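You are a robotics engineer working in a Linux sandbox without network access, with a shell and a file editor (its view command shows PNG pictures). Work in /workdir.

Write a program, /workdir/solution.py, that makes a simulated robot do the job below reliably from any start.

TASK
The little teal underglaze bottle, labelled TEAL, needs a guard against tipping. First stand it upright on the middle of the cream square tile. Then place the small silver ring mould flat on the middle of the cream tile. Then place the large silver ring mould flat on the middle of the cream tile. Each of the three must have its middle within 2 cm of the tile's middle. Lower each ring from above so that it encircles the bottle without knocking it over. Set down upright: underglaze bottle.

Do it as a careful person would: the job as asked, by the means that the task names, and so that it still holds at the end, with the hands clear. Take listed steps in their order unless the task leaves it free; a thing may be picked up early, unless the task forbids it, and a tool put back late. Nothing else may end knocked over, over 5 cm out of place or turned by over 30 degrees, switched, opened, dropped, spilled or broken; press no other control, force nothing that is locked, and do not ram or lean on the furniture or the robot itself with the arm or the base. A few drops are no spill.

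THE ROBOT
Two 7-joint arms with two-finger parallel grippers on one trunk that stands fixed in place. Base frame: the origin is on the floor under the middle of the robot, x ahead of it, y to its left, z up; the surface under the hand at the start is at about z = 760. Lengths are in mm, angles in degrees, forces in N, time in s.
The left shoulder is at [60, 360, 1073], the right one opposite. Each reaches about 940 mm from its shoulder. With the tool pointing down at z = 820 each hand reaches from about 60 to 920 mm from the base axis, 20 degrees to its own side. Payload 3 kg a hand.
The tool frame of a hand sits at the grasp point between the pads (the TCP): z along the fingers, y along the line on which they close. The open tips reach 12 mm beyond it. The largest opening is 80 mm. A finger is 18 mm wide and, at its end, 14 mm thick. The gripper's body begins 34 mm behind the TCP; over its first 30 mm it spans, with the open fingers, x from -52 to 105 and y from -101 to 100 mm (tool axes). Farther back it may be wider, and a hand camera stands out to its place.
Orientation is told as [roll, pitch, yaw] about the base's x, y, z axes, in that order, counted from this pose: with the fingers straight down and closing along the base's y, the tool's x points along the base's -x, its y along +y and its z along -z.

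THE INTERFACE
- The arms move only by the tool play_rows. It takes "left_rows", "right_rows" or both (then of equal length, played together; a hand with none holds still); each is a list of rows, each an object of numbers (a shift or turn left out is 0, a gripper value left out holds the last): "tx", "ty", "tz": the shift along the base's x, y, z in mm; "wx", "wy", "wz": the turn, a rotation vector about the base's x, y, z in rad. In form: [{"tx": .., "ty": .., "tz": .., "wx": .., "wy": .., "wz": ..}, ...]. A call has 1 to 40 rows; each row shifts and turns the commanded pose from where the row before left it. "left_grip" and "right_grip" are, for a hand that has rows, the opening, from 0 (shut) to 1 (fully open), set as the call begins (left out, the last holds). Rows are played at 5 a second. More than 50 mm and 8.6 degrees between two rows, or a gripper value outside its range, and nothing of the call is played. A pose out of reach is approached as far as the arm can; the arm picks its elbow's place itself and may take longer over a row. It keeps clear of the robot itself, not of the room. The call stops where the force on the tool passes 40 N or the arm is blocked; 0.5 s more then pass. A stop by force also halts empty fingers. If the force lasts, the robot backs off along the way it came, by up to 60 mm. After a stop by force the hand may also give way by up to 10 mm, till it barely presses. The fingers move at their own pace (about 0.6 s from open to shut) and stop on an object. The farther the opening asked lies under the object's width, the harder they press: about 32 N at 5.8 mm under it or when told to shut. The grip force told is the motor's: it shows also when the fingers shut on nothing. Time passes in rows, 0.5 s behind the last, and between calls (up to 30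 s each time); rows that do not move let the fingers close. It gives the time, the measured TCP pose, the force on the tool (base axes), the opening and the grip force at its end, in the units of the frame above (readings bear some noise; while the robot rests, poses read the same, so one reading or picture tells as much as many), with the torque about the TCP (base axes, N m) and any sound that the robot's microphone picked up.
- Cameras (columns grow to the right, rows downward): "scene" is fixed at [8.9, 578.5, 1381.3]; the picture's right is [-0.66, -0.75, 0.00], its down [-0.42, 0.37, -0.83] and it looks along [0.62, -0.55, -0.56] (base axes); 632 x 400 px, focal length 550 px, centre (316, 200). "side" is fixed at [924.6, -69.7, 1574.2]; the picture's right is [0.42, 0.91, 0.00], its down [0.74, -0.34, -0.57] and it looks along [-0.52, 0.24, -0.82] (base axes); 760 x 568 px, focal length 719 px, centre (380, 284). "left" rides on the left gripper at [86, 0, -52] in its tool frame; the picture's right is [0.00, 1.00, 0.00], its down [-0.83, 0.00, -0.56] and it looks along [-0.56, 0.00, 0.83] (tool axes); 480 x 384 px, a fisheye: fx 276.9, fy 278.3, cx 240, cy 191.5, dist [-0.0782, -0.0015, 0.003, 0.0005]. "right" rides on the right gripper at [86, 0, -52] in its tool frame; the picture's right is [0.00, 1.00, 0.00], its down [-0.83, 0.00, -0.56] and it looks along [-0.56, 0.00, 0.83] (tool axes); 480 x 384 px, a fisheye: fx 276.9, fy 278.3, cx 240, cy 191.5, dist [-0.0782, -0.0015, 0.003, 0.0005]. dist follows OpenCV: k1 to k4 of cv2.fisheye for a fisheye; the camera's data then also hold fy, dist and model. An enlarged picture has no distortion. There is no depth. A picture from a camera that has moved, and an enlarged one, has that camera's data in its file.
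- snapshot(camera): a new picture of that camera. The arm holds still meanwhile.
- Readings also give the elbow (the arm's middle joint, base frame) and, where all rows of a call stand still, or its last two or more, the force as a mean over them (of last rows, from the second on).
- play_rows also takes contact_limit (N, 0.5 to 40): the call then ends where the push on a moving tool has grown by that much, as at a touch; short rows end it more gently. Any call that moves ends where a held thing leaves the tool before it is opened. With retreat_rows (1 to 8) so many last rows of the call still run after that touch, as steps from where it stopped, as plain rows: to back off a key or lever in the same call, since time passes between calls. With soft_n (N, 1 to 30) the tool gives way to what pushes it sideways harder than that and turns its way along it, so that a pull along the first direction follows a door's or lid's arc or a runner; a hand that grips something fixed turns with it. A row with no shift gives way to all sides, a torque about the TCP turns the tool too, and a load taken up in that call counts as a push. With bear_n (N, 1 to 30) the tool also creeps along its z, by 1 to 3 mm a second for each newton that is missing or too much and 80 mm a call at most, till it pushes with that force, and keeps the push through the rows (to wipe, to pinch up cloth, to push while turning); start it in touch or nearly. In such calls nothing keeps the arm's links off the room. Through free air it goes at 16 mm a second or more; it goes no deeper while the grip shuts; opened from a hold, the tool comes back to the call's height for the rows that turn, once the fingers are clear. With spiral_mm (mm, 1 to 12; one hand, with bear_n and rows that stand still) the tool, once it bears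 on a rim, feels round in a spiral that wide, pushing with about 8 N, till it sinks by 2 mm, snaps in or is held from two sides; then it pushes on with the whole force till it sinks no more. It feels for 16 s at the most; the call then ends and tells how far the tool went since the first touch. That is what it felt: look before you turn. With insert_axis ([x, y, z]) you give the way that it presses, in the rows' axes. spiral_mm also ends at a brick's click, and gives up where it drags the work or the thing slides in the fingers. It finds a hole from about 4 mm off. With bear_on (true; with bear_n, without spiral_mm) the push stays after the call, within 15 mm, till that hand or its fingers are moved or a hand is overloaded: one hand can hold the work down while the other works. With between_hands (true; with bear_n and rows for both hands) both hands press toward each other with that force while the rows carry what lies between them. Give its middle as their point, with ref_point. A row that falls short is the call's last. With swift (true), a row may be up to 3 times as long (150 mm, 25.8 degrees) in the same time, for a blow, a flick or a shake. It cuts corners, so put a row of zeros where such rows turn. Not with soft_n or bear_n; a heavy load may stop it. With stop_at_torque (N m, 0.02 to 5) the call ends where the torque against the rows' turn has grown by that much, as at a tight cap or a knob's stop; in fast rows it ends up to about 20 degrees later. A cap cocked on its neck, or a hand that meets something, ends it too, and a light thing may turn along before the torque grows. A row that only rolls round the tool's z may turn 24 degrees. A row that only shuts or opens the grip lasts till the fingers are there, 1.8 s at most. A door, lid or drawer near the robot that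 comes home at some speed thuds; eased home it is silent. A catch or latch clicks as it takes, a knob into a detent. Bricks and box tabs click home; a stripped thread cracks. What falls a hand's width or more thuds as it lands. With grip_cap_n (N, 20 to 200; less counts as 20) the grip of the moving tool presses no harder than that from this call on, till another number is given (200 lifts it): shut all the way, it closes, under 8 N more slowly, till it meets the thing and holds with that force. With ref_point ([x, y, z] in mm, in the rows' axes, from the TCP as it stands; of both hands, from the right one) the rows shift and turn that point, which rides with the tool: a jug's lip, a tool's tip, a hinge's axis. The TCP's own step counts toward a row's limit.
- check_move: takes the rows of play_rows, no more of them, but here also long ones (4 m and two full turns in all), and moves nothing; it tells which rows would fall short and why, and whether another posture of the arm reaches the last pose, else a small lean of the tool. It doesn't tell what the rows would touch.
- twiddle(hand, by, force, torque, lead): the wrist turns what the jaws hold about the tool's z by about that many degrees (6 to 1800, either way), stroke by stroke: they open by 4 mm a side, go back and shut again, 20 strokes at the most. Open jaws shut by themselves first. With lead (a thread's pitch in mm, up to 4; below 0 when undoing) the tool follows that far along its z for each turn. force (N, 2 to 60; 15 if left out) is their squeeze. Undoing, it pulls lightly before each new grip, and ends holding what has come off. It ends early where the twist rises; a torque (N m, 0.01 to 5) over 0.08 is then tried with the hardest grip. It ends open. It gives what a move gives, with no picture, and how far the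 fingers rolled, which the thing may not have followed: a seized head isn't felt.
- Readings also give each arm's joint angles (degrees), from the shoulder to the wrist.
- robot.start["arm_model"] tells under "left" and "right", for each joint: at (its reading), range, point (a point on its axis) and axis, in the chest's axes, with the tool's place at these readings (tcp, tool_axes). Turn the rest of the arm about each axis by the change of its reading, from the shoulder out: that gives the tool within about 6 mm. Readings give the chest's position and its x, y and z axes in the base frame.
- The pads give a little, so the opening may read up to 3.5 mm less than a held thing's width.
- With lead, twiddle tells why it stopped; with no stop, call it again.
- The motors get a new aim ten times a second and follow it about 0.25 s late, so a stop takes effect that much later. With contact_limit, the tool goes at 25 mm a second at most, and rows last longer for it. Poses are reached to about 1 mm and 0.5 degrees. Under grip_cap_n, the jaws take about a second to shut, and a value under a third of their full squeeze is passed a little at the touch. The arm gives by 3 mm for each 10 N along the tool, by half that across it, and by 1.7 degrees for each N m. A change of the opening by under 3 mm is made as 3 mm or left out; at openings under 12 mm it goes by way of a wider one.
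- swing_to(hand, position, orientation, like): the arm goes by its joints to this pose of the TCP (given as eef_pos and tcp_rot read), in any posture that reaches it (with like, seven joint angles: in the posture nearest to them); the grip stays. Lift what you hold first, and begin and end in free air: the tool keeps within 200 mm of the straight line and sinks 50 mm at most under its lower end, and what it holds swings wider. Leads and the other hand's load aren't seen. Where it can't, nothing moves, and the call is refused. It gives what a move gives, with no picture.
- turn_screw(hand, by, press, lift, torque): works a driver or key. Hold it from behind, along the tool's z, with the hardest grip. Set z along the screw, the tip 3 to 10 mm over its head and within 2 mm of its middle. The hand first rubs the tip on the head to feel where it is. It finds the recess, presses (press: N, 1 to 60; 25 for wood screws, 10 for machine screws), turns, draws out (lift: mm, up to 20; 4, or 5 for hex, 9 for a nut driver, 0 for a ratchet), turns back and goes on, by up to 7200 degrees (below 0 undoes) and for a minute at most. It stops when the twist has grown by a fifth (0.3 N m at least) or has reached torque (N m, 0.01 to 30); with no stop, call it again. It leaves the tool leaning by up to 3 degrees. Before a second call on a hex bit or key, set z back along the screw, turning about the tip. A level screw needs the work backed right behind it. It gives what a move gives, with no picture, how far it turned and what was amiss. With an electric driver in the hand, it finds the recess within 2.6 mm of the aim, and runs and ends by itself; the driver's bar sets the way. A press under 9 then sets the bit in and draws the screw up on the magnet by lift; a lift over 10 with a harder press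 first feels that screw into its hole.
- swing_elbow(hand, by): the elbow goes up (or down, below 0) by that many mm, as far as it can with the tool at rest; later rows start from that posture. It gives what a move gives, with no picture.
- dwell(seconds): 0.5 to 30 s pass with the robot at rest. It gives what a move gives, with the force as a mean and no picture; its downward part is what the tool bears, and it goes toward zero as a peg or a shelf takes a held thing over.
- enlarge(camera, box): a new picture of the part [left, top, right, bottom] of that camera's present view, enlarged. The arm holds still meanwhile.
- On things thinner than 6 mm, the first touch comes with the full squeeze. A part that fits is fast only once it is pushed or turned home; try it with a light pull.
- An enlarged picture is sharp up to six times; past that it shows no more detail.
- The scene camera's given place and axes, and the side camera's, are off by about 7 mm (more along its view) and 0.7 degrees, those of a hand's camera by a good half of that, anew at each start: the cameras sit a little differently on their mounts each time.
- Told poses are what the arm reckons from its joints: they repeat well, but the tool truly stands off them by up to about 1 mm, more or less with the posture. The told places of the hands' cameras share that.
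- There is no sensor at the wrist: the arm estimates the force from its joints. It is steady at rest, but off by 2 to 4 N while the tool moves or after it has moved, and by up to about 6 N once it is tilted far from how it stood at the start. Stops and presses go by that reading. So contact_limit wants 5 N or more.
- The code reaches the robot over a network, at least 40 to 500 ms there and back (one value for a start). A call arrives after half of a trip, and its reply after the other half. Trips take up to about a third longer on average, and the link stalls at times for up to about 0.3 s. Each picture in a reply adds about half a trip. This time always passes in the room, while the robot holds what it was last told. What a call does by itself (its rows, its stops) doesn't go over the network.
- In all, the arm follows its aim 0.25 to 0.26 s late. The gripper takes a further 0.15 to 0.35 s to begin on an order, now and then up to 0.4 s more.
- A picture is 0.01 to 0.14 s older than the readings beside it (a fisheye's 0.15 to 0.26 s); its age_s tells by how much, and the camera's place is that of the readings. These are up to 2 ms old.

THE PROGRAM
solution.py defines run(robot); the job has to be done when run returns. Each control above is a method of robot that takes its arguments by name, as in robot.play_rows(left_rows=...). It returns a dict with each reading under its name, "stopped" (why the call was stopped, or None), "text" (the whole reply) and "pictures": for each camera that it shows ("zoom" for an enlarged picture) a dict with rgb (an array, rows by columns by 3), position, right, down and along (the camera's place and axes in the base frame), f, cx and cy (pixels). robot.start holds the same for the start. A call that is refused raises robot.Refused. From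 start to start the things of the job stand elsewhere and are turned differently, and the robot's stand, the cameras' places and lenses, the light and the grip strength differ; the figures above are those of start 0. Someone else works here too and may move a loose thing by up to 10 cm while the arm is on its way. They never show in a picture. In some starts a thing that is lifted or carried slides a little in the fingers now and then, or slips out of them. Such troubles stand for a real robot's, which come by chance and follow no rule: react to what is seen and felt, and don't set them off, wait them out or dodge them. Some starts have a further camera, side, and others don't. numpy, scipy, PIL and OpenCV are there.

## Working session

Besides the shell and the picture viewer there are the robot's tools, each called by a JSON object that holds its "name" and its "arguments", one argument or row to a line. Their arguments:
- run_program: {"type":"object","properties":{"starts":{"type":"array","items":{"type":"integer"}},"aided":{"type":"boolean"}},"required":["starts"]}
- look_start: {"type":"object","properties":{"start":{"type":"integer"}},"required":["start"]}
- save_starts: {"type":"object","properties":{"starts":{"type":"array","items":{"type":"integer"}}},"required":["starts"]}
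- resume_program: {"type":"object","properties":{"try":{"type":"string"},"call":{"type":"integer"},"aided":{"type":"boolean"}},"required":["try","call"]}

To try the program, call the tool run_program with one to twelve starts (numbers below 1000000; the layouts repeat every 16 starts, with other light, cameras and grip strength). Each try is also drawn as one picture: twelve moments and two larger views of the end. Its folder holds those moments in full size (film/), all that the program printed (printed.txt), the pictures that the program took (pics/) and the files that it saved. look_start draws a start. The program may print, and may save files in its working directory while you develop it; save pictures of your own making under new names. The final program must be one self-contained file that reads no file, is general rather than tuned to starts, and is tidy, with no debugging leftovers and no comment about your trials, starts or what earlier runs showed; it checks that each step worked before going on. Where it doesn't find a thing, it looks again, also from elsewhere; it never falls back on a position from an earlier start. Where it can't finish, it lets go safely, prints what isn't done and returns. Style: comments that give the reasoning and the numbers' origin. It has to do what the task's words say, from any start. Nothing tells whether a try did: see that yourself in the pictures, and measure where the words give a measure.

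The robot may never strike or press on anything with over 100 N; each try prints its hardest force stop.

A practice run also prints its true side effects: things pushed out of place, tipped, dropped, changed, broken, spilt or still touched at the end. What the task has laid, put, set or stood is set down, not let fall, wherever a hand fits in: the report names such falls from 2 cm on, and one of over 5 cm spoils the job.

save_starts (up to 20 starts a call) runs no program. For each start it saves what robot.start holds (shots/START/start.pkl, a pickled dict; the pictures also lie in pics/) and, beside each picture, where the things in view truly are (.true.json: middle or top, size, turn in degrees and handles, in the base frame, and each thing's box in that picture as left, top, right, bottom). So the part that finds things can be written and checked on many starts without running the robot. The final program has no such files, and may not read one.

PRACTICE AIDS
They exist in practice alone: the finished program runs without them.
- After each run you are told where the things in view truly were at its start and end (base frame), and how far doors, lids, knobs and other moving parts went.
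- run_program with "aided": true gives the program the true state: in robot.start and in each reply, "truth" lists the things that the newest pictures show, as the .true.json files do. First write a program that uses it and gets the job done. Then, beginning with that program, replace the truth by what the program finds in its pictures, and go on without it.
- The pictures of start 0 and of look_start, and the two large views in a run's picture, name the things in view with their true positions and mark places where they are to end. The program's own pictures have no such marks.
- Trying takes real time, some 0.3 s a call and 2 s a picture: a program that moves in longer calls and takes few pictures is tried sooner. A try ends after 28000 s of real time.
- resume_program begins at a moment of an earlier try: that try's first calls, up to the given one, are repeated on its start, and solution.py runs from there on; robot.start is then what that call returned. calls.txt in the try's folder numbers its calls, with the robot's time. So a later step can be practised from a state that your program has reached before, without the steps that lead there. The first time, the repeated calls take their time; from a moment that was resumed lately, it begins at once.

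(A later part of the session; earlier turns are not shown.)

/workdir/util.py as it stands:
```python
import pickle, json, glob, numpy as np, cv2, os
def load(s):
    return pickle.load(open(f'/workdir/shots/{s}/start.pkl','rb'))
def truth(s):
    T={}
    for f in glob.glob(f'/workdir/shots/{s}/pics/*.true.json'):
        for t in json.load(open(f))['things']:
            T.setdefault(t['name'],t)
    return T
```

View /workdir/viz/scene0.png

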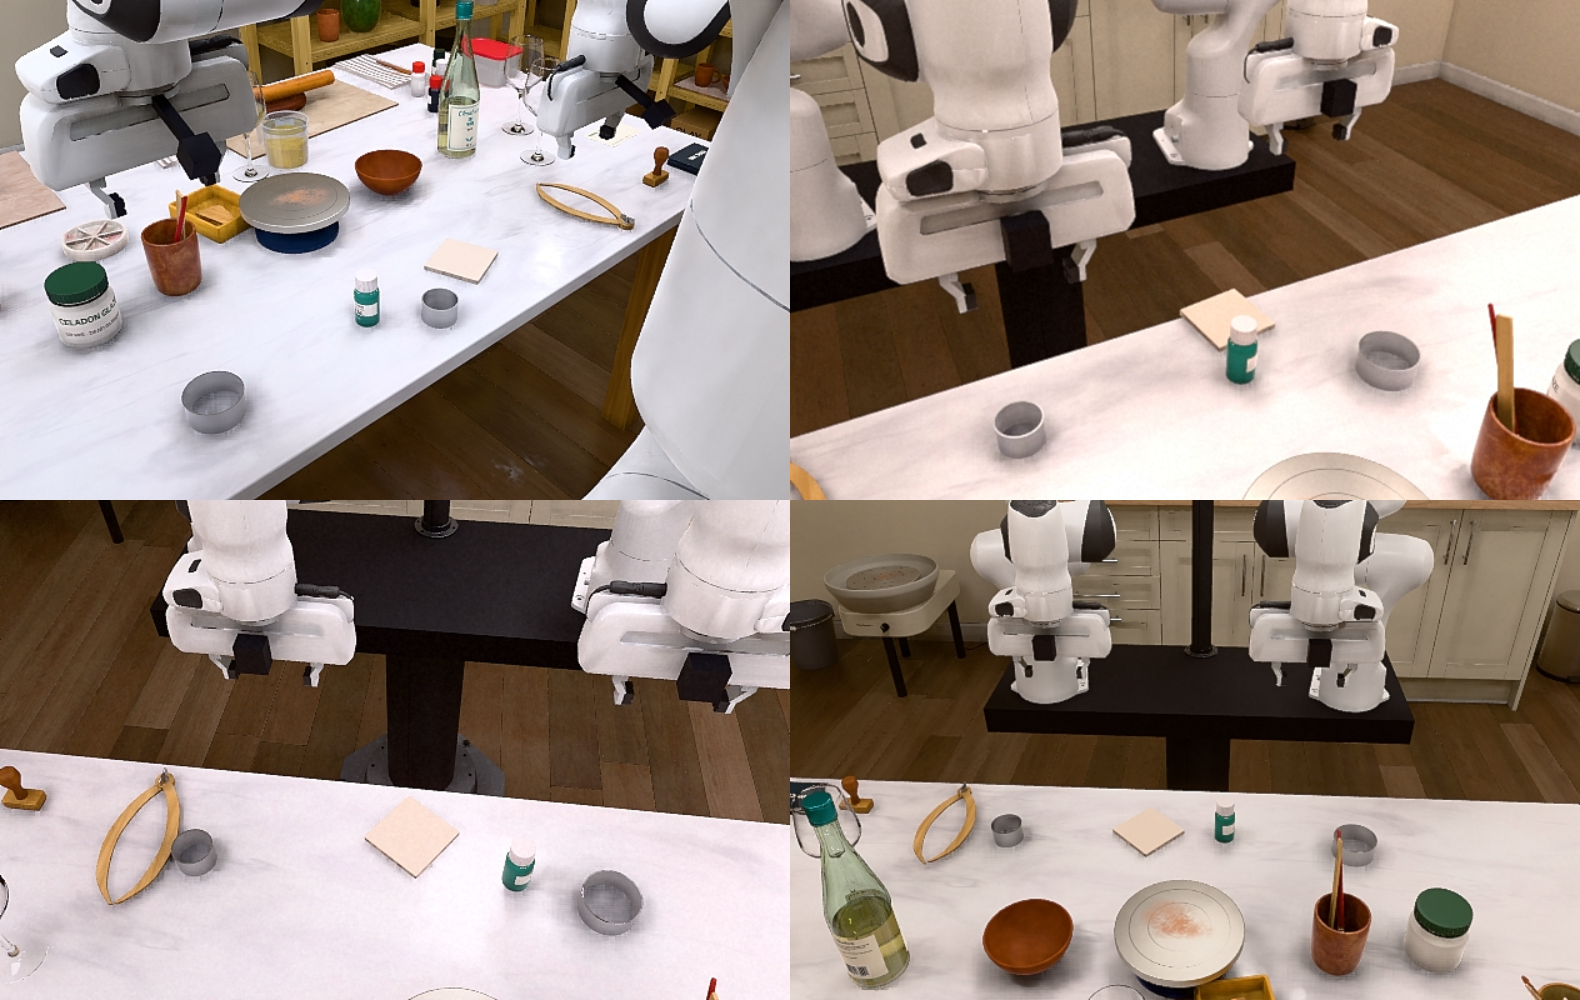

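View /workdir/viz/scene1.png

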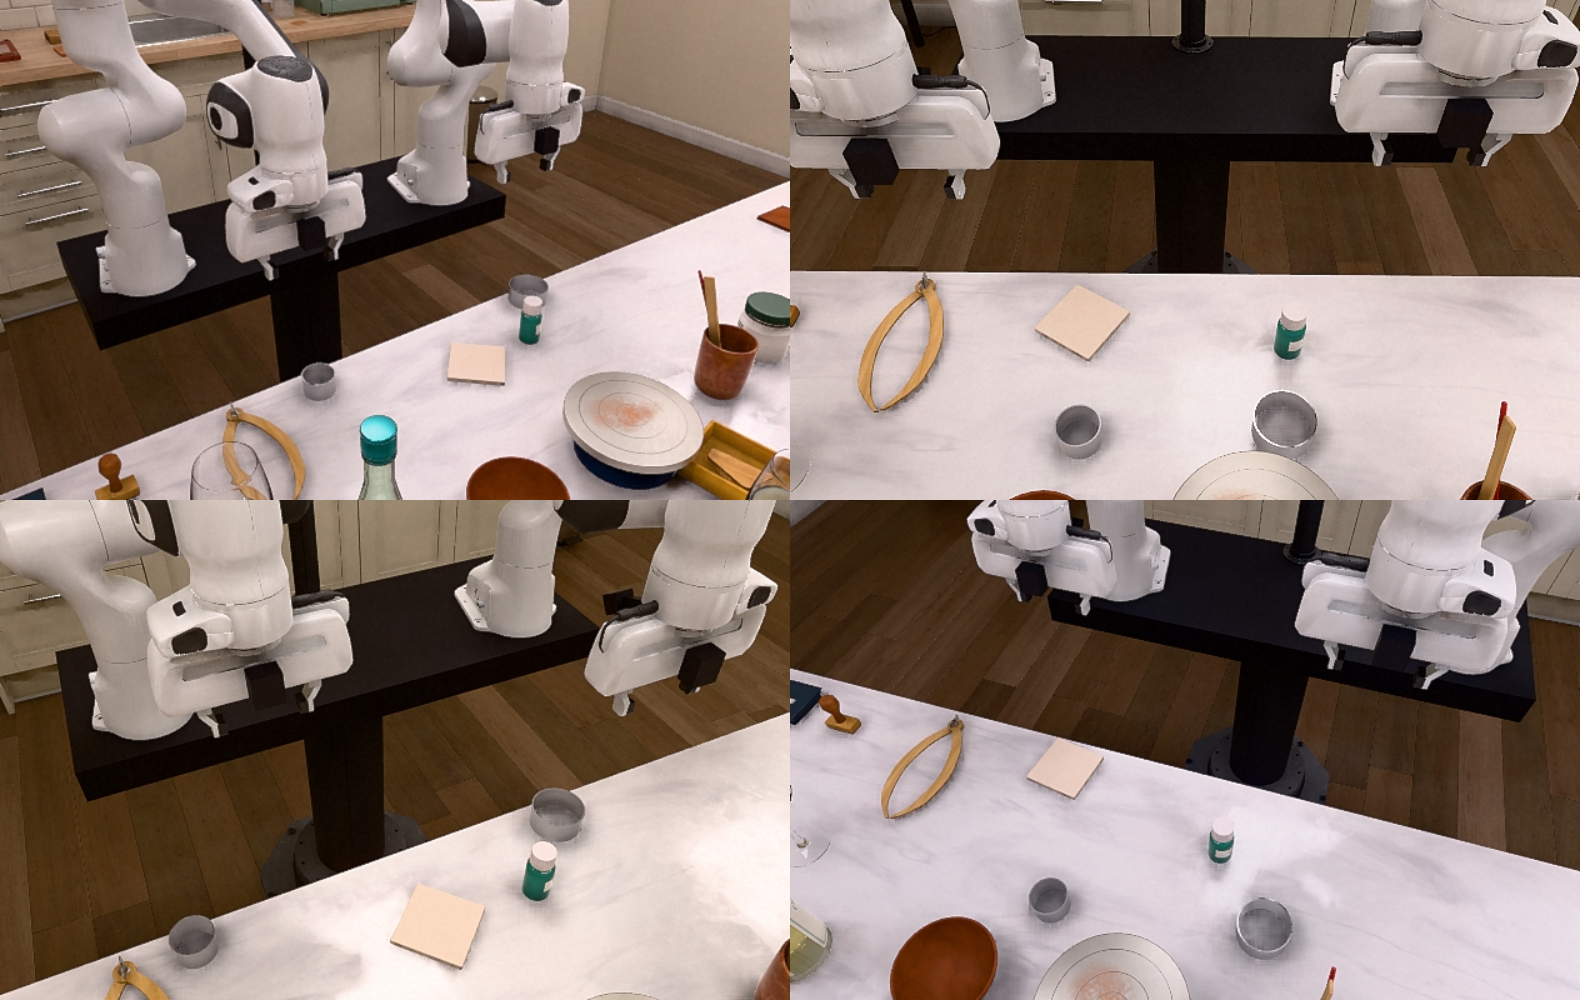

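View /workdir/viz/scene2.png

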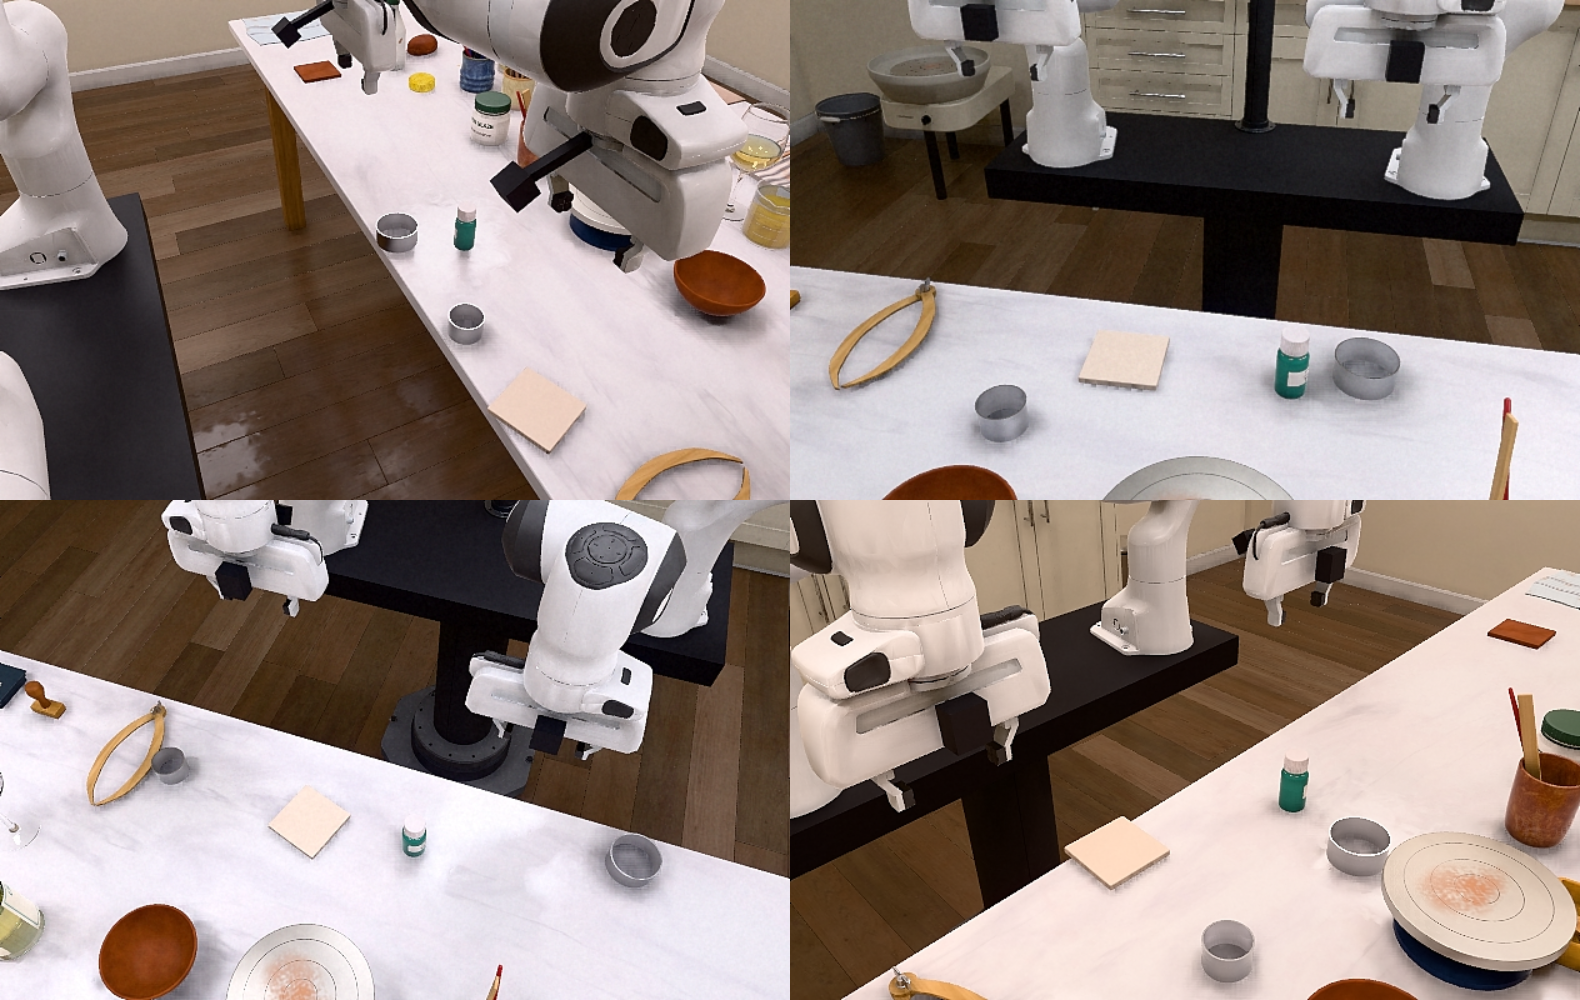

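View /workdir/viz/scene3.png

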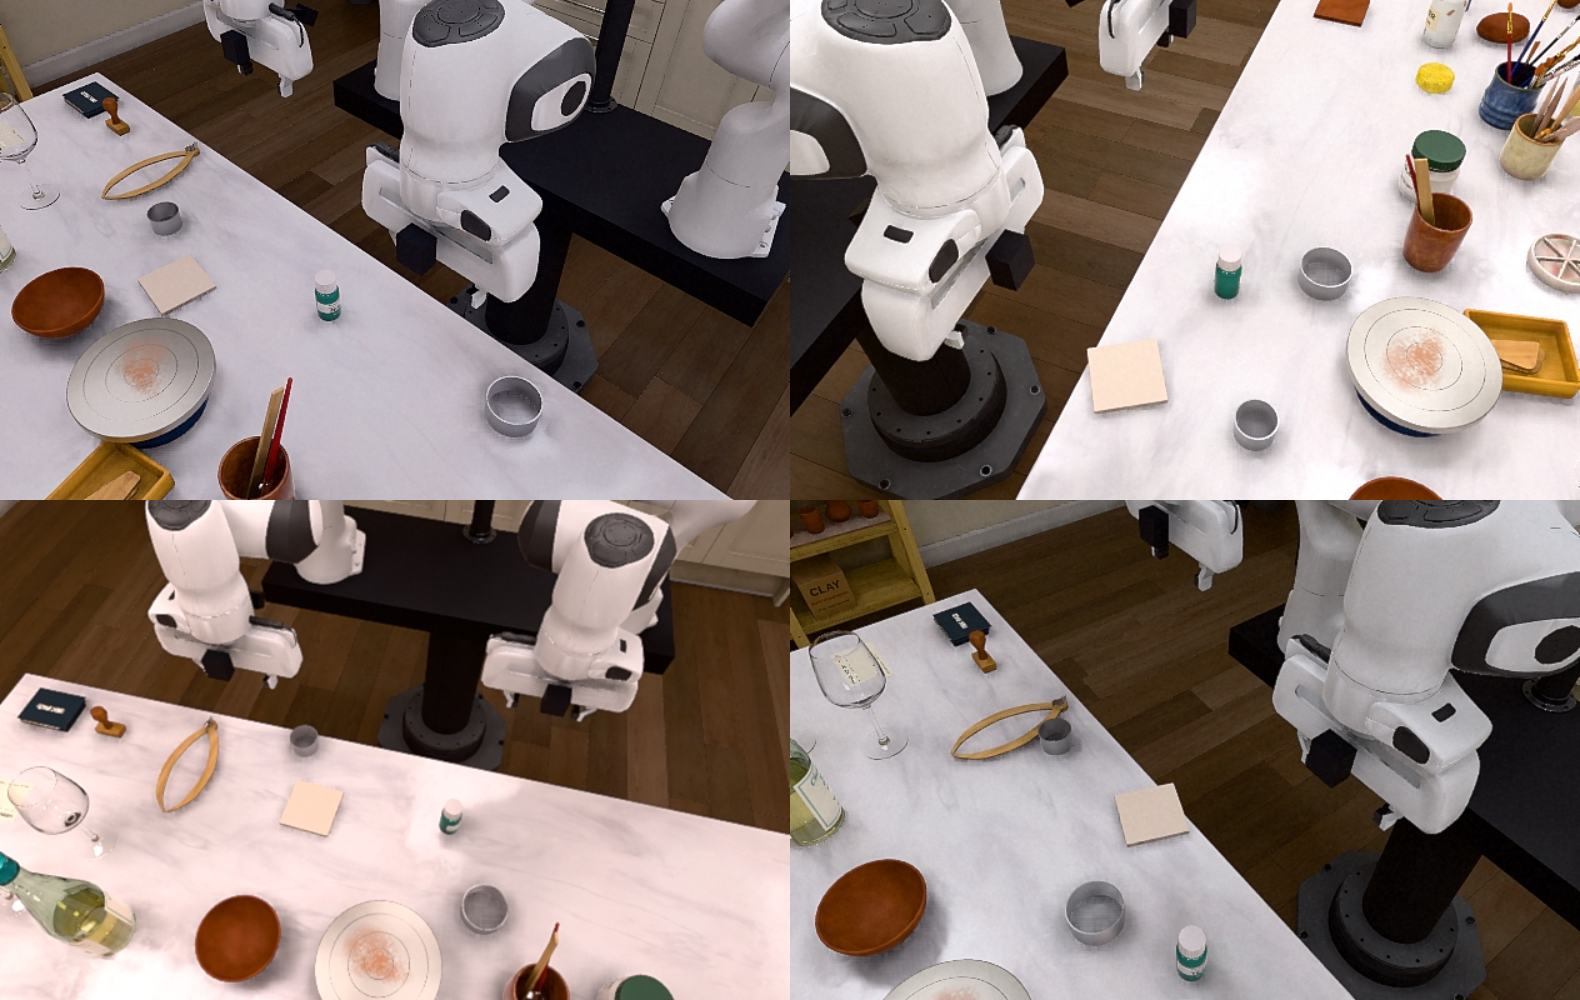

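```bash
cd /workdir; cat > base.py <<'E'
import numpy as np, cv2, pickle
from scipy.spatial.transform import Rotation as Rot
R0 = np.diag([-1., 1., -1.])
def tool_axes(psi, th):
    p, t = np.radians(psi), np.radians(th)
    x = np.array([np.cos(t)*np.cos(p), np.cos(t)*np.sin(p), np.sin(t)])
    z = np.array([np.sin(t)*np.cos(p), np.sin(t)*np.sin(p), -np.cos(t)])
    return np.column_stack([x, np.cross(z, x), z])
class Arm:
    def __init__(s, robot, name):
        s.r, s.n = robot, name
        s.last = robot.start
        s.psi = 180. if name == 'left' else -180.
        s.th = 0.
        s.pos = np.array(robot.start[name+'_eef_pos'])
    def meas(s):
        return np.array(s.last[s.n+'_eef_pos']), Rot.from_euler('xyz', s.last[s.n+'_tcp_rot'], degrees=True).as_matrix() @ R0
    def rows(s, pos, psi, th, step=40., astep=7.):
        p0, Rm = s.meas()
        n = int(max(1, np.ceil(np.linalg.norm(pos-p0)/step), np.ceil(np.hypot(psi-s.psi, th-s.th)/astep)))
        rows = []; pp, Rp = p0, Rm
        for i in range(1, n+1):
            a = i/n
            p = p0+(pos-p0)*a; R = tool_axes(s.psi+(psi-s.psi)*a, s.th+(th-s.th)*a)
            w = Rot.from_matrix(R@Rp.T).as_rotvec(); d = p-pp
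            rows.append(dict(tx=d[0], ty=d[1], tz=d[2], wx=w[0], wy=w[1], wz=w[2])); pp, Rp = p, R
        return [{k: float(v) for k, v in r.items()} for r in rows]
    def go(s, pos, psi=None, th=None, grip=None, step=40., **kw):
        psi = s.psi if psi is None else psi; th = s.th if th is None else th
        pos = np.array(pos, float)
        rows = s.rows(pos, psi, th, step)
        if grip is not None: kw[s.n+'_grip'] = grip
        for i in range(0, len(rows), 40):
            s.last = s.r.play_rows(**{s.n+'_rows': rows[i:i+40]}, **kw)
            if s.last['stopped']: break
        s.psi, s.th, s.pos = psi, th, pos
        L = s.last
        print(s.n, 'go', pos, psi, th, '->', L[s.n+'_eef_pos'], L[s.n+'_tcp_rot'], 'F', L[s.n+'_ft_force'], 'w', L[s.n+'_gripper_width'], L[s.n+'_grip_force'], 'q', L[s.n+'_joint angles'], 'stop', L['stopped'], 't', L['clock'])
        return L
    def grip(s, g, n=4, **kw):
        s.last = s.r.play_rows(**{s.n+'_rows': [{}]*n, s.n+'_grip': g}, **kw)
        L = s.last
        print(s.n, 'grip', g, L[s.n+'_eef_pos'], 'w', L[s.n+'_gripper_width'], L[s.n+'_grip_force'], 'F', L[s.n+'_ft_force'], L['stopped'], 't', L['clock'])
        return L
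def tr(rep, name):
    for t in rep.get('truth', []):
        if t['name'] == name: return t
E
cat > exp.py <<'E'
def run(robot):
    print(type(robot.start['truth']), str(robot.start['truth'])[:600])
    L, R = Arm(robot, 'left'), Arm(robot, 'right')
    r = robot.check_move(right_rows=R.rows(np.array([550,-150,950.]), 0, 50)); print(r['text']); print(r.keys())
    r = robot.check_move(right_rows=[dict(tx=600)]); print(r['text']); print({k:v for k,v in r.items() if k!='text'})
    r = R.go([550,-150,950], 0, 50)
    print(r['text']); print(r.keys(), r['pictures'].keys())
    r = robot.snapshot(camera='right'); print(r['text'])
    R.grip(0.5); robot.snapshot(camera='right')
    R.grip(0.0); robot.snapshot(camera='right')
    R.grip(1.0)
    r = robot.enlarge(camera='right', box=[60,100,420,384]); print(r['text'], {k:(v if k!='rgb' else v.shape) for k,v in r['pictures']['zoom'].items()})
    # left camera looks at the right hand from the side
    L.go([550,200,960], 90, -50)
    robot.snapshot(camera='left')
    r = robot.enlarge(camera='left', box=[140,100,340,260])
    robot.snapshot(camera='scene')
E
cat base.py exp.py > solution.py
```

```text
(no output)
```

{"name": "run_program", "arguments": {
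  "starts": [0],
  "aided": true
}}

```text
start 0: the program ran to its end; ended at 18 s after 14 calls; force stops 0; side effects: none; picture: runs/002_start0/film.png
truly, at the start (base frame, mm): underglaze bottle middle [600.0, 120.0, 798.0], turned 180.0 degrees; bisque tile face top [613.0, -81.0, 769.0], turned -72.0 degrees; small ring mould middle [539.0, 39.0, 776.0], turned -45.0 degrees; bisque tile middle [613.0, -81.0, 764.0], turned -68.0 degrees; large ring mould middle [586.0, 363.0, 776.0], turned -53.0 degrees; calliper wing nut middle [505.0, -370.0, 774.0], turned to 0.0 degrees (shut 0.0, open 180.0); calliper leg middle [579.0, -347.0, 766.0], turned to 0.0 degrees (shut 0.0, open 60.0); wooden callipers middle [593.0, -388.0, 769.0], turned 180.0 degrees; glaze jar lid middle [830.0, 420.0, 844.0], turned -90.0 degrees; stirring stick middle [829.0, 270.0, 853.0], turned -177.0 degrees; bottle cap middle [600.0, 120.0, 829.0], turned 180.0 degrees; glaze brush middle [821.0, 280.0, 854.0], turned -174.0 degrees; glaze jar middle [830.0, 420.0, 804.0], turned -90.0 degrees; brush beaker middle [850.0, 280.0, 808.0], turned 180.0 degrees; wine glass middle [770.0, -460.0, 857.0], turned 180.0 degrees; rubber stamp middle [560.0, -550.0, 795.0], turned -90.0 degrees
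truly, at the end (base frame, mm): underglaze bottle middle [600.0, 120.0, 798.0], turned 180.0 degrees; bisque tile face top [613.0, -81.0, 769.0], turned -72.0 degrees; small ring mould middle [539.0, 39.0, 776.0], turned -45.0 degrees; bisque tile middle [613.0, -81.0, 764.0], turned -68.0 degrees; large ring mould middle [586.0, 363.0, 776.0], turned -53.0 degrees; bottle cap middle [600.0, 120.0, 829.0], turned 180.0 degrees; calliper leg middle [579.0, -347.0, 766.0], turned to 0.0 degrees (shut 0.0, open 60.0); calliper wing nut middle [505.0, -370.0, 774.0], turned to 0.0 degrees (shut 0.0, open 180.0); stirring stick middle [829.0, 270.0, 853.0], turned -177.0 degrees; wooden callipers middle [593.0, -388.0, 769.0], turned 180.0 degrees; glaze brush middle [821.0, 280.0, 854.0], turned -174.0 degrees; brush beaker middle [850.0, 280.0, 808.0], turned 180.0 degrees; unfired clay bowl middle [870.0, -150.0, 787.0], turned 180.0 degrees; banding wheel top middle [860.0, 60.0, 817.0], turned to 0.0 degrees (shut 0.0, open 360.0); glaze jar lid middle [830.0, 420.0, 844.0], turned -90.0 degrees; wine glass middle [770.0, -460.0, 857.0], turned 180.0 degrees
truly, parts that move: calliper wing nut turns from 0 (shut) to 180 (open) degrees: 0 at the start, 0 to 0 on the way, 0 at the end; calliper leg turns from 0 (shut) to 60 (open) degrees: 0 at the start, 0 to 0 on the way, 0 at the end; banding wheel top turns from 0 (shut) to 360 (open) degrees: 0 at the start, 0 to 0 on the way, 0 at the end
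.0, 808.0], 'size': [76.0, 72.0, 95.0], 'yaw': 180.0, 'tilt': 0, 'foot_top_z': [760.0, 855.0]}, {'name': 'wine glass', 'centre': [770.0, -460.0, 857.0], 'size': [84.0, 82.0, 195.0], 'yaw': 180.0, 'tilt': 0, 'foot_top_z': [760.0, 955.0]}, {'name': 'rubber stamp', 'centre': [560.0, -550.0, 795.0], 'size': [50.0, 28.0, 71.0], 'yaw': -90.0, 'tilt': 0, 'foot_top_z': [760.0, 831.0]}], 'pictures': {}}
right go [ 550. -150.  950.] 0 50 -> [551.1, -149.5, 949.3] [0.3, 50.0, -179.5] F [2.4, 1.3, -1.7] w 80.0 0.0 q [16.7, 3.4, 5.1, 138.7, -120.4, 19.5, -44.2] stop None t 6.4
clock: 6.4
left_eef_pos: [581.7, 372.3, 1069.8]
left_tcp_rot: [0.0, 0.0, 0.0]
left_ft_force: [0.2, -0.7, -1.8]
left_ft_torque: [0.07, 0.2, -0.02]
left_gripper_width: 80.0
left_grip_force: 0.0
left_joint angles: [-1.2, -4.2, -0.2, 123.8, 0.0, 60.4, -1.4]
left_elbow: [118.9, 361.0, 1394.1]
right_eef_pos: [551.1, -149.5, 949.3]
right_tcp_rot: [0.3, 50.0, -179.5]
right_ft_force: [2.4, 1.3, -1.7]
right_ft_torque: [-0.29, -0.2, 0.14]
right_gripper_width: 80.0
right_grip_force: 0.0
right_joint angles: [16.7, 3.4, 5.1, 138.7, -120.4, 19.5, -44.2]
right_elbow: [154.1, -324.0, 1384.2]
right joints allow a turn about the tool's z of: [160.0, -160.0]
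chest position: [0.0, 0.1, 1072.9]
chest axes: [[1.0, 0.0, 0.0], [0.0, 1.0, 0.0], [0.0, 0.0, 1.0]]
dict_keys(['stopped', 'text', 'clock', 'left_eef_pos', 'left_tcp_rot', 'left_ft_force', 'left_ft_torque', 'left_gripper_width', 'left_grip_force', 'left_joint angles', 'left_elbow', 'right_eef_pos', 'right_tcp_rot', 'right_ft_force', 'right_ft_torque', 'right_gripper_width', 'right_grip_force', 'right_joint angles', 'right_elbow', "right joints allow a turn about the tool's z of", 'chest position', 'chest axes', 'truth', 'pictures']) dict_keys([])
taken
right grip 0.5 [551.5, -149.5, 949.3] w 40.1 0.0 F [2.6, 1.5, -2.0] None t 8.7
right grip 0.0 [551.5, -149.5, 949.3] w 0.0 24.8 F [2.5, 1.4, -2.0] None t 11.1
right grip 1.0 [551.5, -149.5, 949.3] w 79.6 0.1 F [2.5, 1.4, -2.0] None t 13.4
0.76 times; it has an f, cx and cy of its own {'position': array([ 567.7, -150.2, 1049.7]), 'right': array([-3.0e-04, -1.0e+00,  2.1e-03]), 'down': array([-9.626e-01, -2.000e-04, -2.710e-01]), 'along': array([ 0.271 , -0.0022, -0.9626]), 'f': 209.2, 'cx': 239.8, 'cy': 157.2, 'age_s': 0.174, 'rgb': (480, 480, 3)}
left go [550. 200. 960.] 90 -50 -> [550.1, 199.2, 961.1] [0.4, -50.1, -90.4] F [-0.6, 1.4, 1.9] w 80.0 0.0 q [16.1, 6.1, -11.1, 133.8, 65.7, 58.5, -131.3] stop None t 17.4
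```

```bash
cd /workdir; ls runs/002_start0 runs/002_start0/pics; cat runs/002_start0/calls.txt | cut -c1-200; head -c 2500 runs/002_start0/printed.txt
```

```text
runs/002_start0:
calls.txt
film
film.png
pics
printed.txt
solution.py

runs/002_start0/pics:
000_left.json
000_left.png
000_right.json
000_right.png
000_scene.json
000_scene.png
000_side.json
000_side.png
005_right.json
005_right.png
007_right.json
007_right.png
009_right.json
009_right.png
012_zoom.json
012_zoom.png
014_left.json
014_left.png
015_zoom.json
015_zoom.png
016_scene.json
016_scene.png
1 0.1 s check_move
2 0.3 s check_move
3 6.4 s play_rows
4 6.5 s snapshot
5 8.7 s play_rows
6 8.9 s snapshot
7 11.1 s play_rows
8 11.2 s snapshot
9 13.4 s play_rows
10 13.6 s enlarge
11 17.4 s play_rows
12 17.6 s snapshot
13 17.8 s enlarge
14 18.1 s snapshot
<class 'list'> [{'name': 'underglaze bottle', 'centre': [600.0, 120.0, 798.0], 'size': [35.0, 35.0, 76.0], 'yaw': 180.0, 'tilt': 0, 'foot_top_z': [760.0, 836.0]}, {'name': 'bisque tile face', 'top': [613.0, -81.0, 769.0], 'size': [80.0, 80.0], 'yaw': -72.0}, {'name': 'small ring mould', 'centre': [539.0, 39.0, 776.0], 'size': [50.0, 50.0, 32.0], 'yaw': -45.0, 'tilt': 0, 'foot_top_z': [760.0, 792.0]}, {'name': 'bisque tile', 'centre': [613.0, -81.0, 764.0], 'size': [90.0, 90.0, 9.0], 'yaw': -68.0, 'tilt': 0, 'foot_top_z': [760.0, 769.0]}, {'name': 'large ring mould', 'centre': [586.0, 363.0, 776.0], 'size': [
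every row is in reach
dict_keys(['stopped', 'text', 'every row is in reach', 'truth', 'pictures'])
right hand would fall short: row 1 (row 1: the arm is stretched; short by 254.0 mm and 0.0 degrees; no clear posture reaches the last pose from here)
{'stopped': None, 'right hand would fall short': 'row 1 (row 1: the arm is stretched; short by 254.0 mm and 0.0 degrees; no clear posture reaches the last pose from here)', 'truth': [{'name': 'underglaze bottle', 'centre': [600.0, 120.0, 798.0], 'size': [35.0, 35.0, 76.0], 'yaw': 180.0, 'tilt': 0, 'foot_top_z': [760.0, 836.0]}, {'name': 'bisque tile face', 'top': [613.0, -81.0, 769.0], 'size': [80.0, 80.0], 'yaw': -72.0}, {'name': 'small ring mould', 'centre': [539.0, 39.0, 776.0], 'size': [50.0, 50.0, 32.0], 'yaw': -45.0, 'tilt': 0, 'foot_top_z': [760.0, 792.0]}, {'name': 'bisque tile', 'centre': [613.0, -81.0, 764.0], 'size': [90.0, 90.0, 9.0], 'yaw': -68.0, 'tilt': 0, 'foot_top_z': [760.0, 769.0]}, {'name': 'large ring mould', 'centre': [586.0, 363.0, 776.0], 'size': [70.0, 70.0, 32.0], 'yaw': -53.0, 'tilt': 0, 'foot_top_z': [760.0, 792.0]}, {'name': 'calliper wing nut', 'centre': [505.0, -370.0, 774.0], 'handles': [[505.0, -370.0, 776.0]], 'moves': 'turns', 'axis': [0.0, 0.0, 1.0], 'pivot': [505.0, -370.0, 760.0], 'now': 0.0, 'shut_open': [0.0, 180.0]}, {'name': 'calliper leg', 'centre': [579.0, -347.0, 766.0], 'handles': [[605.0, -330.0, 766.0]], 'moves': 'turns', 'axis': [0.0, 0.0, 1.0], 'pivot': [505.0, -370.0, 760.0], 'now': 0.0, 'shut_open': [0.0, 60.0]}, {'name': 'wooden callipers', 'centre': [593.0, -388.0, 769.0], 'size': [203.0, 61.0, 18.0], 'yaw': 180.0, 'tilt': 0, 'foot_top_z': [760.0, 778.0]}, {'name': 'glaze jar lid', 'centre': [830.0, 420.0, 844.0], 'size': [75.0, 74.0, 15.0], 'yaw': -90.0, 'tilt': 0, 'foot_top_z':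 [836.0, 851.0]}, {'name': 'stirring stick', 'centre': [829.0, 270.0, 853.0],
```

View /workdir/runs/002_start0/film.png

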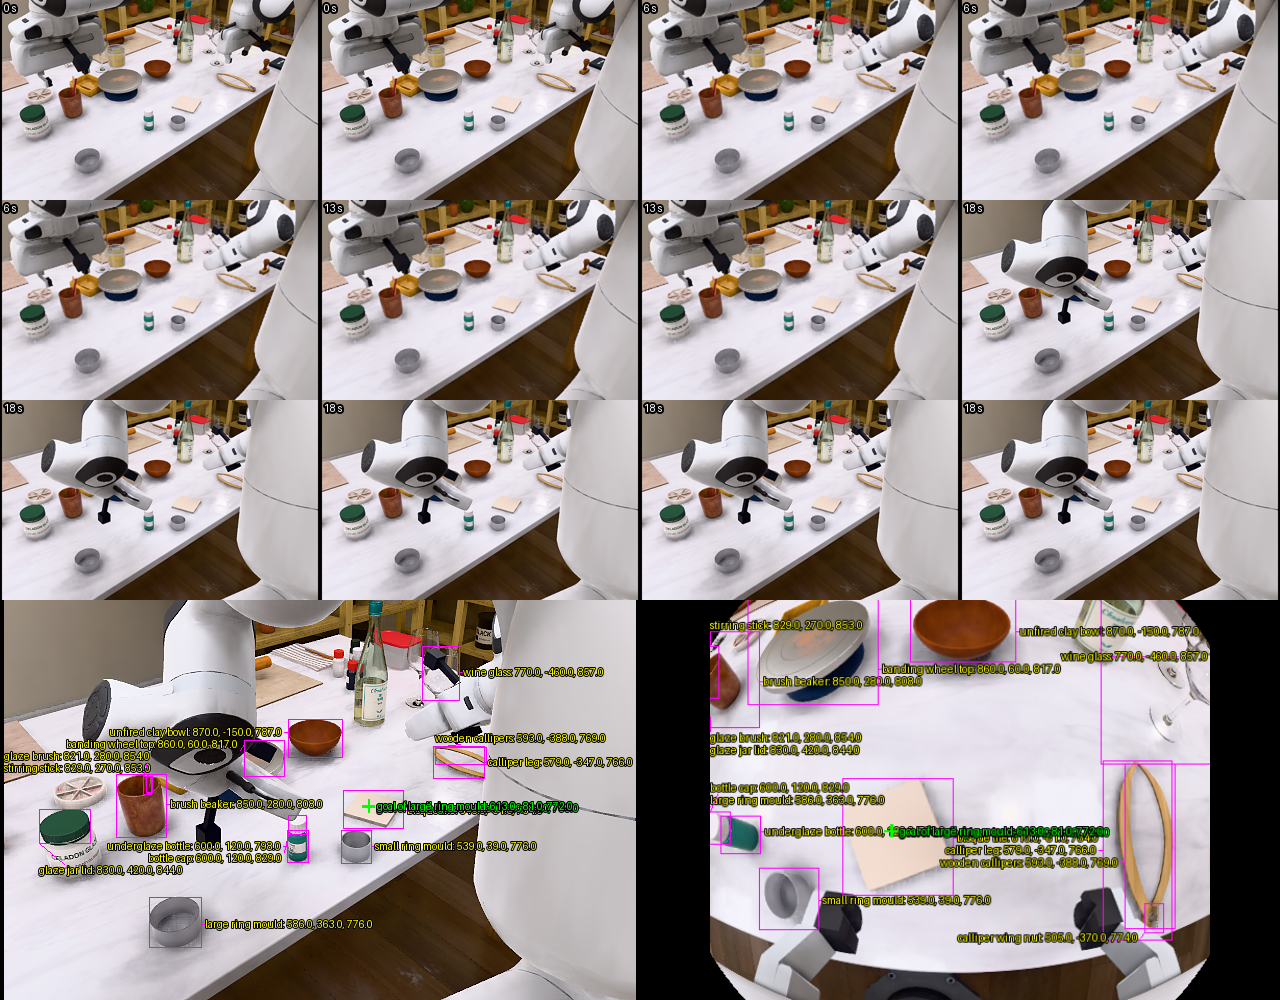

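```bash
cd /workdir; cat >> util.py <<'E'
def montage(files, out, cols=3, size=None):
    ims=[cv2.imread(f) if isinstance(f,str) else f for f in files]
    h=max(i.shape[0] for i in ims); w=max(i.shape[1] for i in ims)
    if size: 
        ims=[cv2.resize(i,None,fx=min(size[0]/i.shape[1],size[1]/i.shape[0]),fy=min(size[0]/i.shape[1],size[1]/i.shape[0]),interpolation=cv2.INTER_AREA) for i in ims]; w,h=size
    rows=(len(ims)+cols-1)//cols
    M=np.zeros((rows*h,cols*w,3),np.uint8)
    for k,i in enumerate(ims):
        i=i[:h,:w]; M[k//cols*h:k//cols*h+i.shape[0],k%cols*w:k%cols*w+i.shape[1]]=i
    cv2.imwrite(out,M)
def pic(path):
    p=json.load(open(path[:-4]+'.json'))
    for k in ('position','right','down','along','dist'):
        if k in p: p[k]=np.array(p[k])
    p['rgb']=cv2.imread(path)[:,:,::-1].copy(); return p
E
python3 -c "
from util import *
d='runs/002_start0/pics/'
montage([d+f for f in ['005_right.png','007_right.png','009_right.png','012_zoom.png','014_left.png','015_zoom.png']],'viz/a.png')
"; cat runs/002_start0/pics/015_zoom.json
```

```text
{"position": [550.7, 294.9, 928.4], "right": [1.0, -0.0006, 0.0018], "down": [-0.0018, -0.0985, 0.9952], "along": [-0.0004, -0.9952, -0.0985], "f": 596.5, "cx": 239.8, "cy": 269.1, "age_s": 0.18}
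```

View /workdir/viz/a.png

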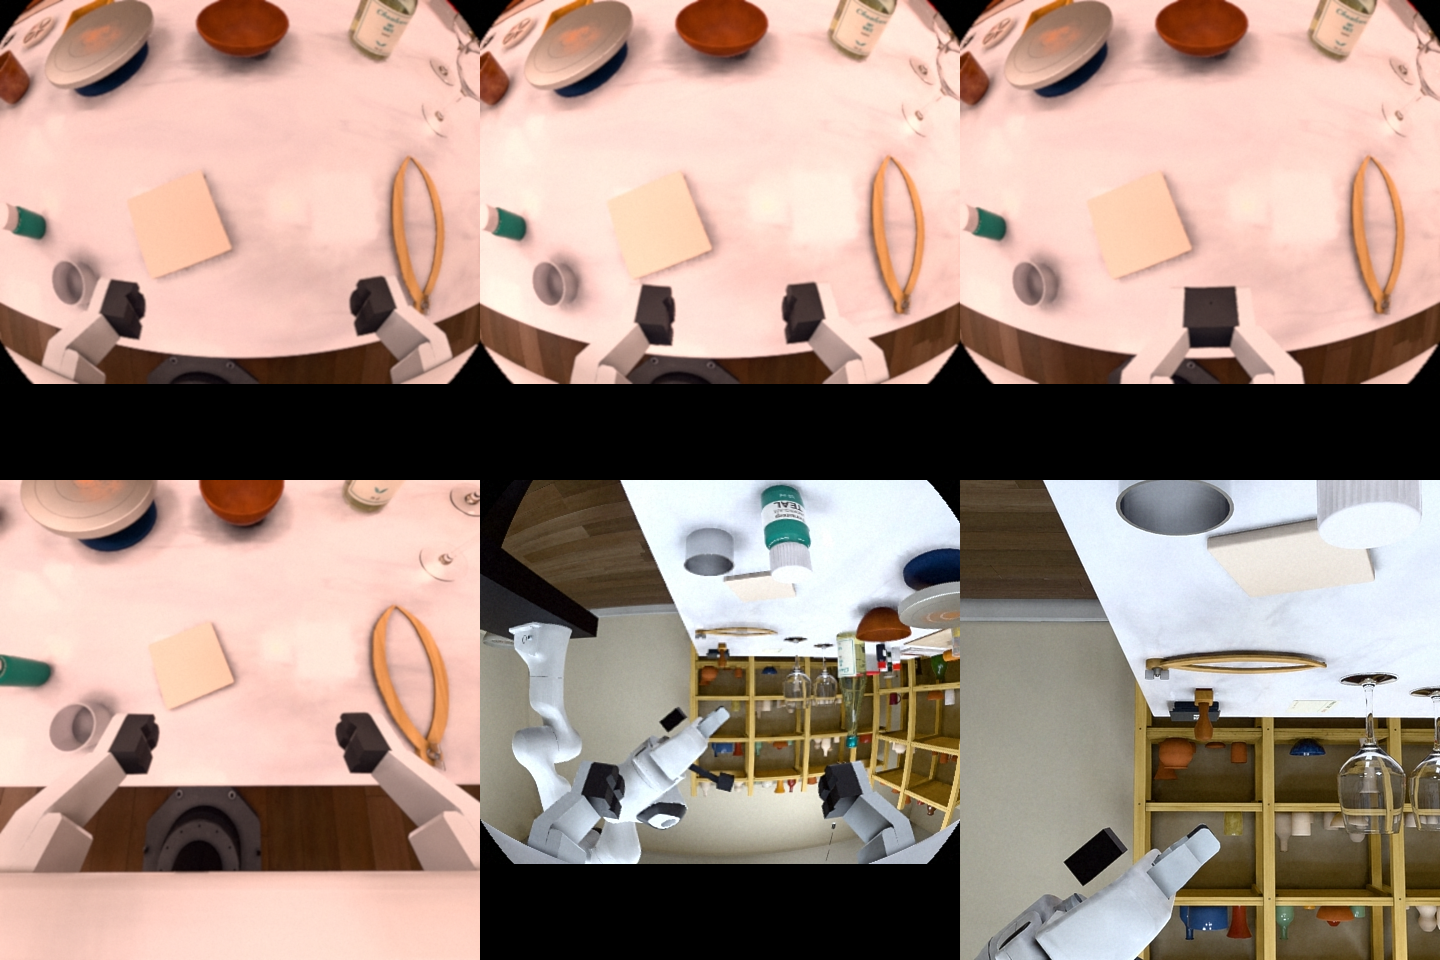

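```bash
cd /workdir; cat >> base.py <<'E'
def project(p, X):
    X = np.asarray(X, float) - p['position']
    c = np.stack([X@p['right'], X@p['down'], X@p['along']], -1)
    if p.get('model') == 'fisheye':
        r = np.hypot(c[..., 0], c[..., 1]) + 1e-9; t = np.arctan2(r, c[..., 2]); k = p['dist']; t2 = t*t
        s = t*(1+t2*(k[0]+t2*(k[1]+t2*(k[2]+t2*k[3]))))/r
    else:
        s = 1/c[..., 2]
    return np.stack([p['cx']+p['f']*s*c[..., 0], p['cy']+p.get('fy', p['f'])*s*c[..., 1]], -1)
E
cat > exp.py <<'E'
def run(robot):
    L, R = Arm(robot, 'left'), Arm(robot, 'right')
    R.go([600,-200,950], 0, 50)
    L.go([560,200,1000], 90, -50)
    p = robot.snapshot(camera='left')['pictures']['left']
    u = project(p, [560,-200,980])
    robot.enlarge(camera='left', box=[u[0]-45,u[1]-45,u[0]+45,u[1]+45])
    L.go([560,300,1050], 180, 0)
    for th in (0, 40, 50, 55, 60, 70):
        R.go([640,-230,850], 0, th)
        R.go([640,-230,765], 0, th, step=5, contact_limit=6)
        r = robot.dwell(seconds=0.5); print(r['right_eef_pos'], r['right_tcp_rot'], r['right_ft_force'], r['right_ft_torque'])
        R.go([640,-230,850], 0, th)
E
cat base.py exp.py > solution.py
```

```text
(no output)
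```

{"name": "run_program", "arguments": {
  "starts": [0]
}}

```text
start 0: the program ran to its end; ended at 61 s after 29 calls; force stops 0; side effects: none; picture: runs/003_start0/film.png
truly, at the start (base frame, mm): underglaze bottle middle [600.0, 120.0, 798.0], turned 180.0 degrees; bisque tile face top [613.0, -81.0, 769.0], turned -72.0 degrees; small ring mould middle [539.0, 39.0, 776.0], turned -45.0 degrees; bisque tile middle [613.0, -81.0, 764.0], turned -68.0 degrees; large ring mould middle [586.0, 363.0, 776.0], turned -53.0 degrees; calliper wing nut middle [505.0, -370.0, 774.0], turned to 0.0 degrees (shut 0.0, open 180.0); calliper leg middle [579.0, -347.0, 766.0], turned to 0.0 degrees (shut 0.0, open 60.0); wooden callipers middle [593.0, -388.0, 769.0], turned 180.0 degrees; glaze jar lid middle [830.0, 420.0, 844.0], turned -90.0 degrees; stirring stick middle [829.0, 270.0, 853.0], turned -177.0 degrees; bottle cap middle [600.0, 120.0, 829.0], turned 180.0 degrees; glaze brush middle [821.0, 280.0, 854.0], turned -174.0 degrees; glaze jar middle [830.0, 420.0, 804.0], turned -90.0 degrees; brush beaker middle [850.0, 280.0, 808.0], turned 180.0 degrees; wine glass middle [770.0, -460.0, 857.0], turned 180.0 degrees; rubber stamp middle [560.0, -550.0, 795.0], turned -90.0 degrees
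truly, at the end (base frame, mm): underglaze bottle middle [600.0, 120.0, 798.0], turned 180.0 degrees; bisque tile face top [613.0, -81.0, 769.0], turned -72.0 degrees; small ring mould middle [539.0, 39.0, 776.0], turned -45.0 degrees; bisque tile middle [613.0, -81.0, 764.0], turned -68.0 degrees; large ring mould middle [586.0, 363.0, 776.0], turned -53.0 degrees; calliper leg middle [579.0, -347.0, 766.0], turned to 0.0 degrees (shut 0.0, open 60.0); wooden callipers middle [593.0, -388.0, 769.0], turned 180.0 degrees; calliper wing nut middle [505.0, -370.0, 774.0], turned to 0.0 degrees (shut 0.0, open 180.0); unfired clay bowl middle [870.0, -150.0, 787.0], turned 180.0 degrees; wine glass middle [770.0, -460.0, 857.0], turned 180.0 degrees; bottle cap middle [600.0, 120.0, 829.0], turned 180.0 degrees; white wine bottle middle [900.0, -360.0, 908.0], turned -100.0 degrees; rubber stamp middle [560.0, -550.0, 795.0], turned -90.0 degrees; stirring stick middle [829.0, 270.0, 853.0], turned -177.0 degrees; glaze brush middle [821.0, 280.0, 854.0], turned -174.0 degrees; lid middle [900.0, -360.0, 1047.0], turned -100.0 degrees
truly, parts that move: calliper wing nut turns from 0 (shut) to 180 (open) degrees: 0 at the start, 0 to 0 on the way, 0 at the end; calliper leg turns from 0 (shut) to 60 (open) degrees: 0 at the start, 0 to 0 on the way, 0 at the end
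, -0.34, 0.08]
right go [ 640. -230.  850.] 0 50 -> [640.7, -230.2, 849.1] [0.4, 49.7, -179.9] F [3.0, 1.1, -2.0] w 80.0 0.1 q [-15.4, 27.4, 26.5, 124.6, -143.9, 25.0, -37.3] stop None t 39.4
right go [ 640. -230.  850.] 0 55 -> [640.1, -230.3, 850.4] [-0.8, 55.2, 179.5] F [3.3, 1.3, -1.9] w 80.0 0.0 q [-16.8, 27.2, 28.8, 127.1, -151.5, 31.5, -29.9] stop None t 40.2
right go [ 640. -230.  765.] 0 55 -> [640.4, -229.6, 776.6] [0.4, 55.1, -179.4] F [3.3, 0.4, -3.2] w 80.0 0.1 q [-14.4, 38.2, 26.5, 124.1, -156.3, 39.0, -28.6] stop stopped in row 18 (right hand): the force on the tool changed by as much as was asked; the commanded pose now lies on the row's line, as far along as the tool got t 44.5
[640.4, -229.6, 776.6] [0.5, 55.2, -179.5] [3.3, 0.6, -2.8] [-0.07, -0.05, 0.09]
right go [ 640. -230.  850.] 0 55 -> [639.8, -230.5, 850.0] [-0.1, 54.7, 179.5] F [2.3, -1.0, -3.4] w 80.0 0.0 q [-15.4, 26.9, 27.5, 127.0, -149.9, 31.1, -30.6] stop None t 46.7
right go [ 640. -230.  850.] 0 60 -> [639.9, -230.2, 850.5] [0.2, 60.4, -179.6] F [1.9, 0.4, -3.4] w 80.0 0.1 q [-15.6, 26.9, 28.6, 129.6, -155.6, 38.5, -25.8] stop None t 47.6
right go [ 640. -230.  765.] 0 60 -> [639.1, -230.3, 781.9] [-0.3, 59.7, 179.9] F [3.8, 0.1, -1.9] w 80.0 0.3 q [-13.6, 37.3, 26.1, 126.6, -159.8, 44.7, -24.4] stop stopped in row 16 (right hand): the force on the tool changed by as much as was asked; the commanded pose now lies on the row's line, as far along as the tool got t 51.5
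[640.1, -229.6, 781.9] [-0.3, 59.8, 179.9] [3.8, 0.0, -2.3] [-0.27, -0.36, 0.47]
right go [ 640. -230.  850.] 0 60 -> [640.2, -229.4, 849.3] [0.3, 60.1, 179.9] F [4.3, 1.9, -1.7] w 80.0 0.1 q [-14.3, 26.9, 27.5, 129.3, -154.6, 38.3, -25.9] stop None t 53.8
right go [ 640. -230.  850.] 0 70 -> [640.7, -229.8, 851.3] [-0.5, 70.3, 179.7] F [4.3, 2.4, -1.2] w 80.0 0.1 q [-13.7, 27.8, 27.8, 133.5, -161.6, 52.5, -19.6] stop None t 54.9
right go [ 640. -230.  765.] 0 70 -> [640.1, -229.9, 792.7] [0.6, 69.7, -179.3] F [2.4, 2.0, -1.6] w 80.0 0.1 q [-8.4, 36.2, 22.2, 130.5, -164.0, 57.5, -18.0] stop stopped in row 14 (right hand): the force on the tool changed by as much as was asked; the commanded pose now lies on the row's line, as far along as the tool got t 58.3
[640.2, -230.3, 792.8] [0.6, 69.8, -179.2] [2.2, 2.0, -1.2] [-0.26, -0.23, 0.16]
right go [ 640. -230.  850.] 0 70 -> [640.7, -229.9, 849.5] [0.6, 69.8, -179.7] F [4.4, 0.5, -1.7] w 80.0 0.0 q [-9.1, 27.0, 23.6, 133.2, -160.4, 51.7, -18.4] stop None t 60.6
```

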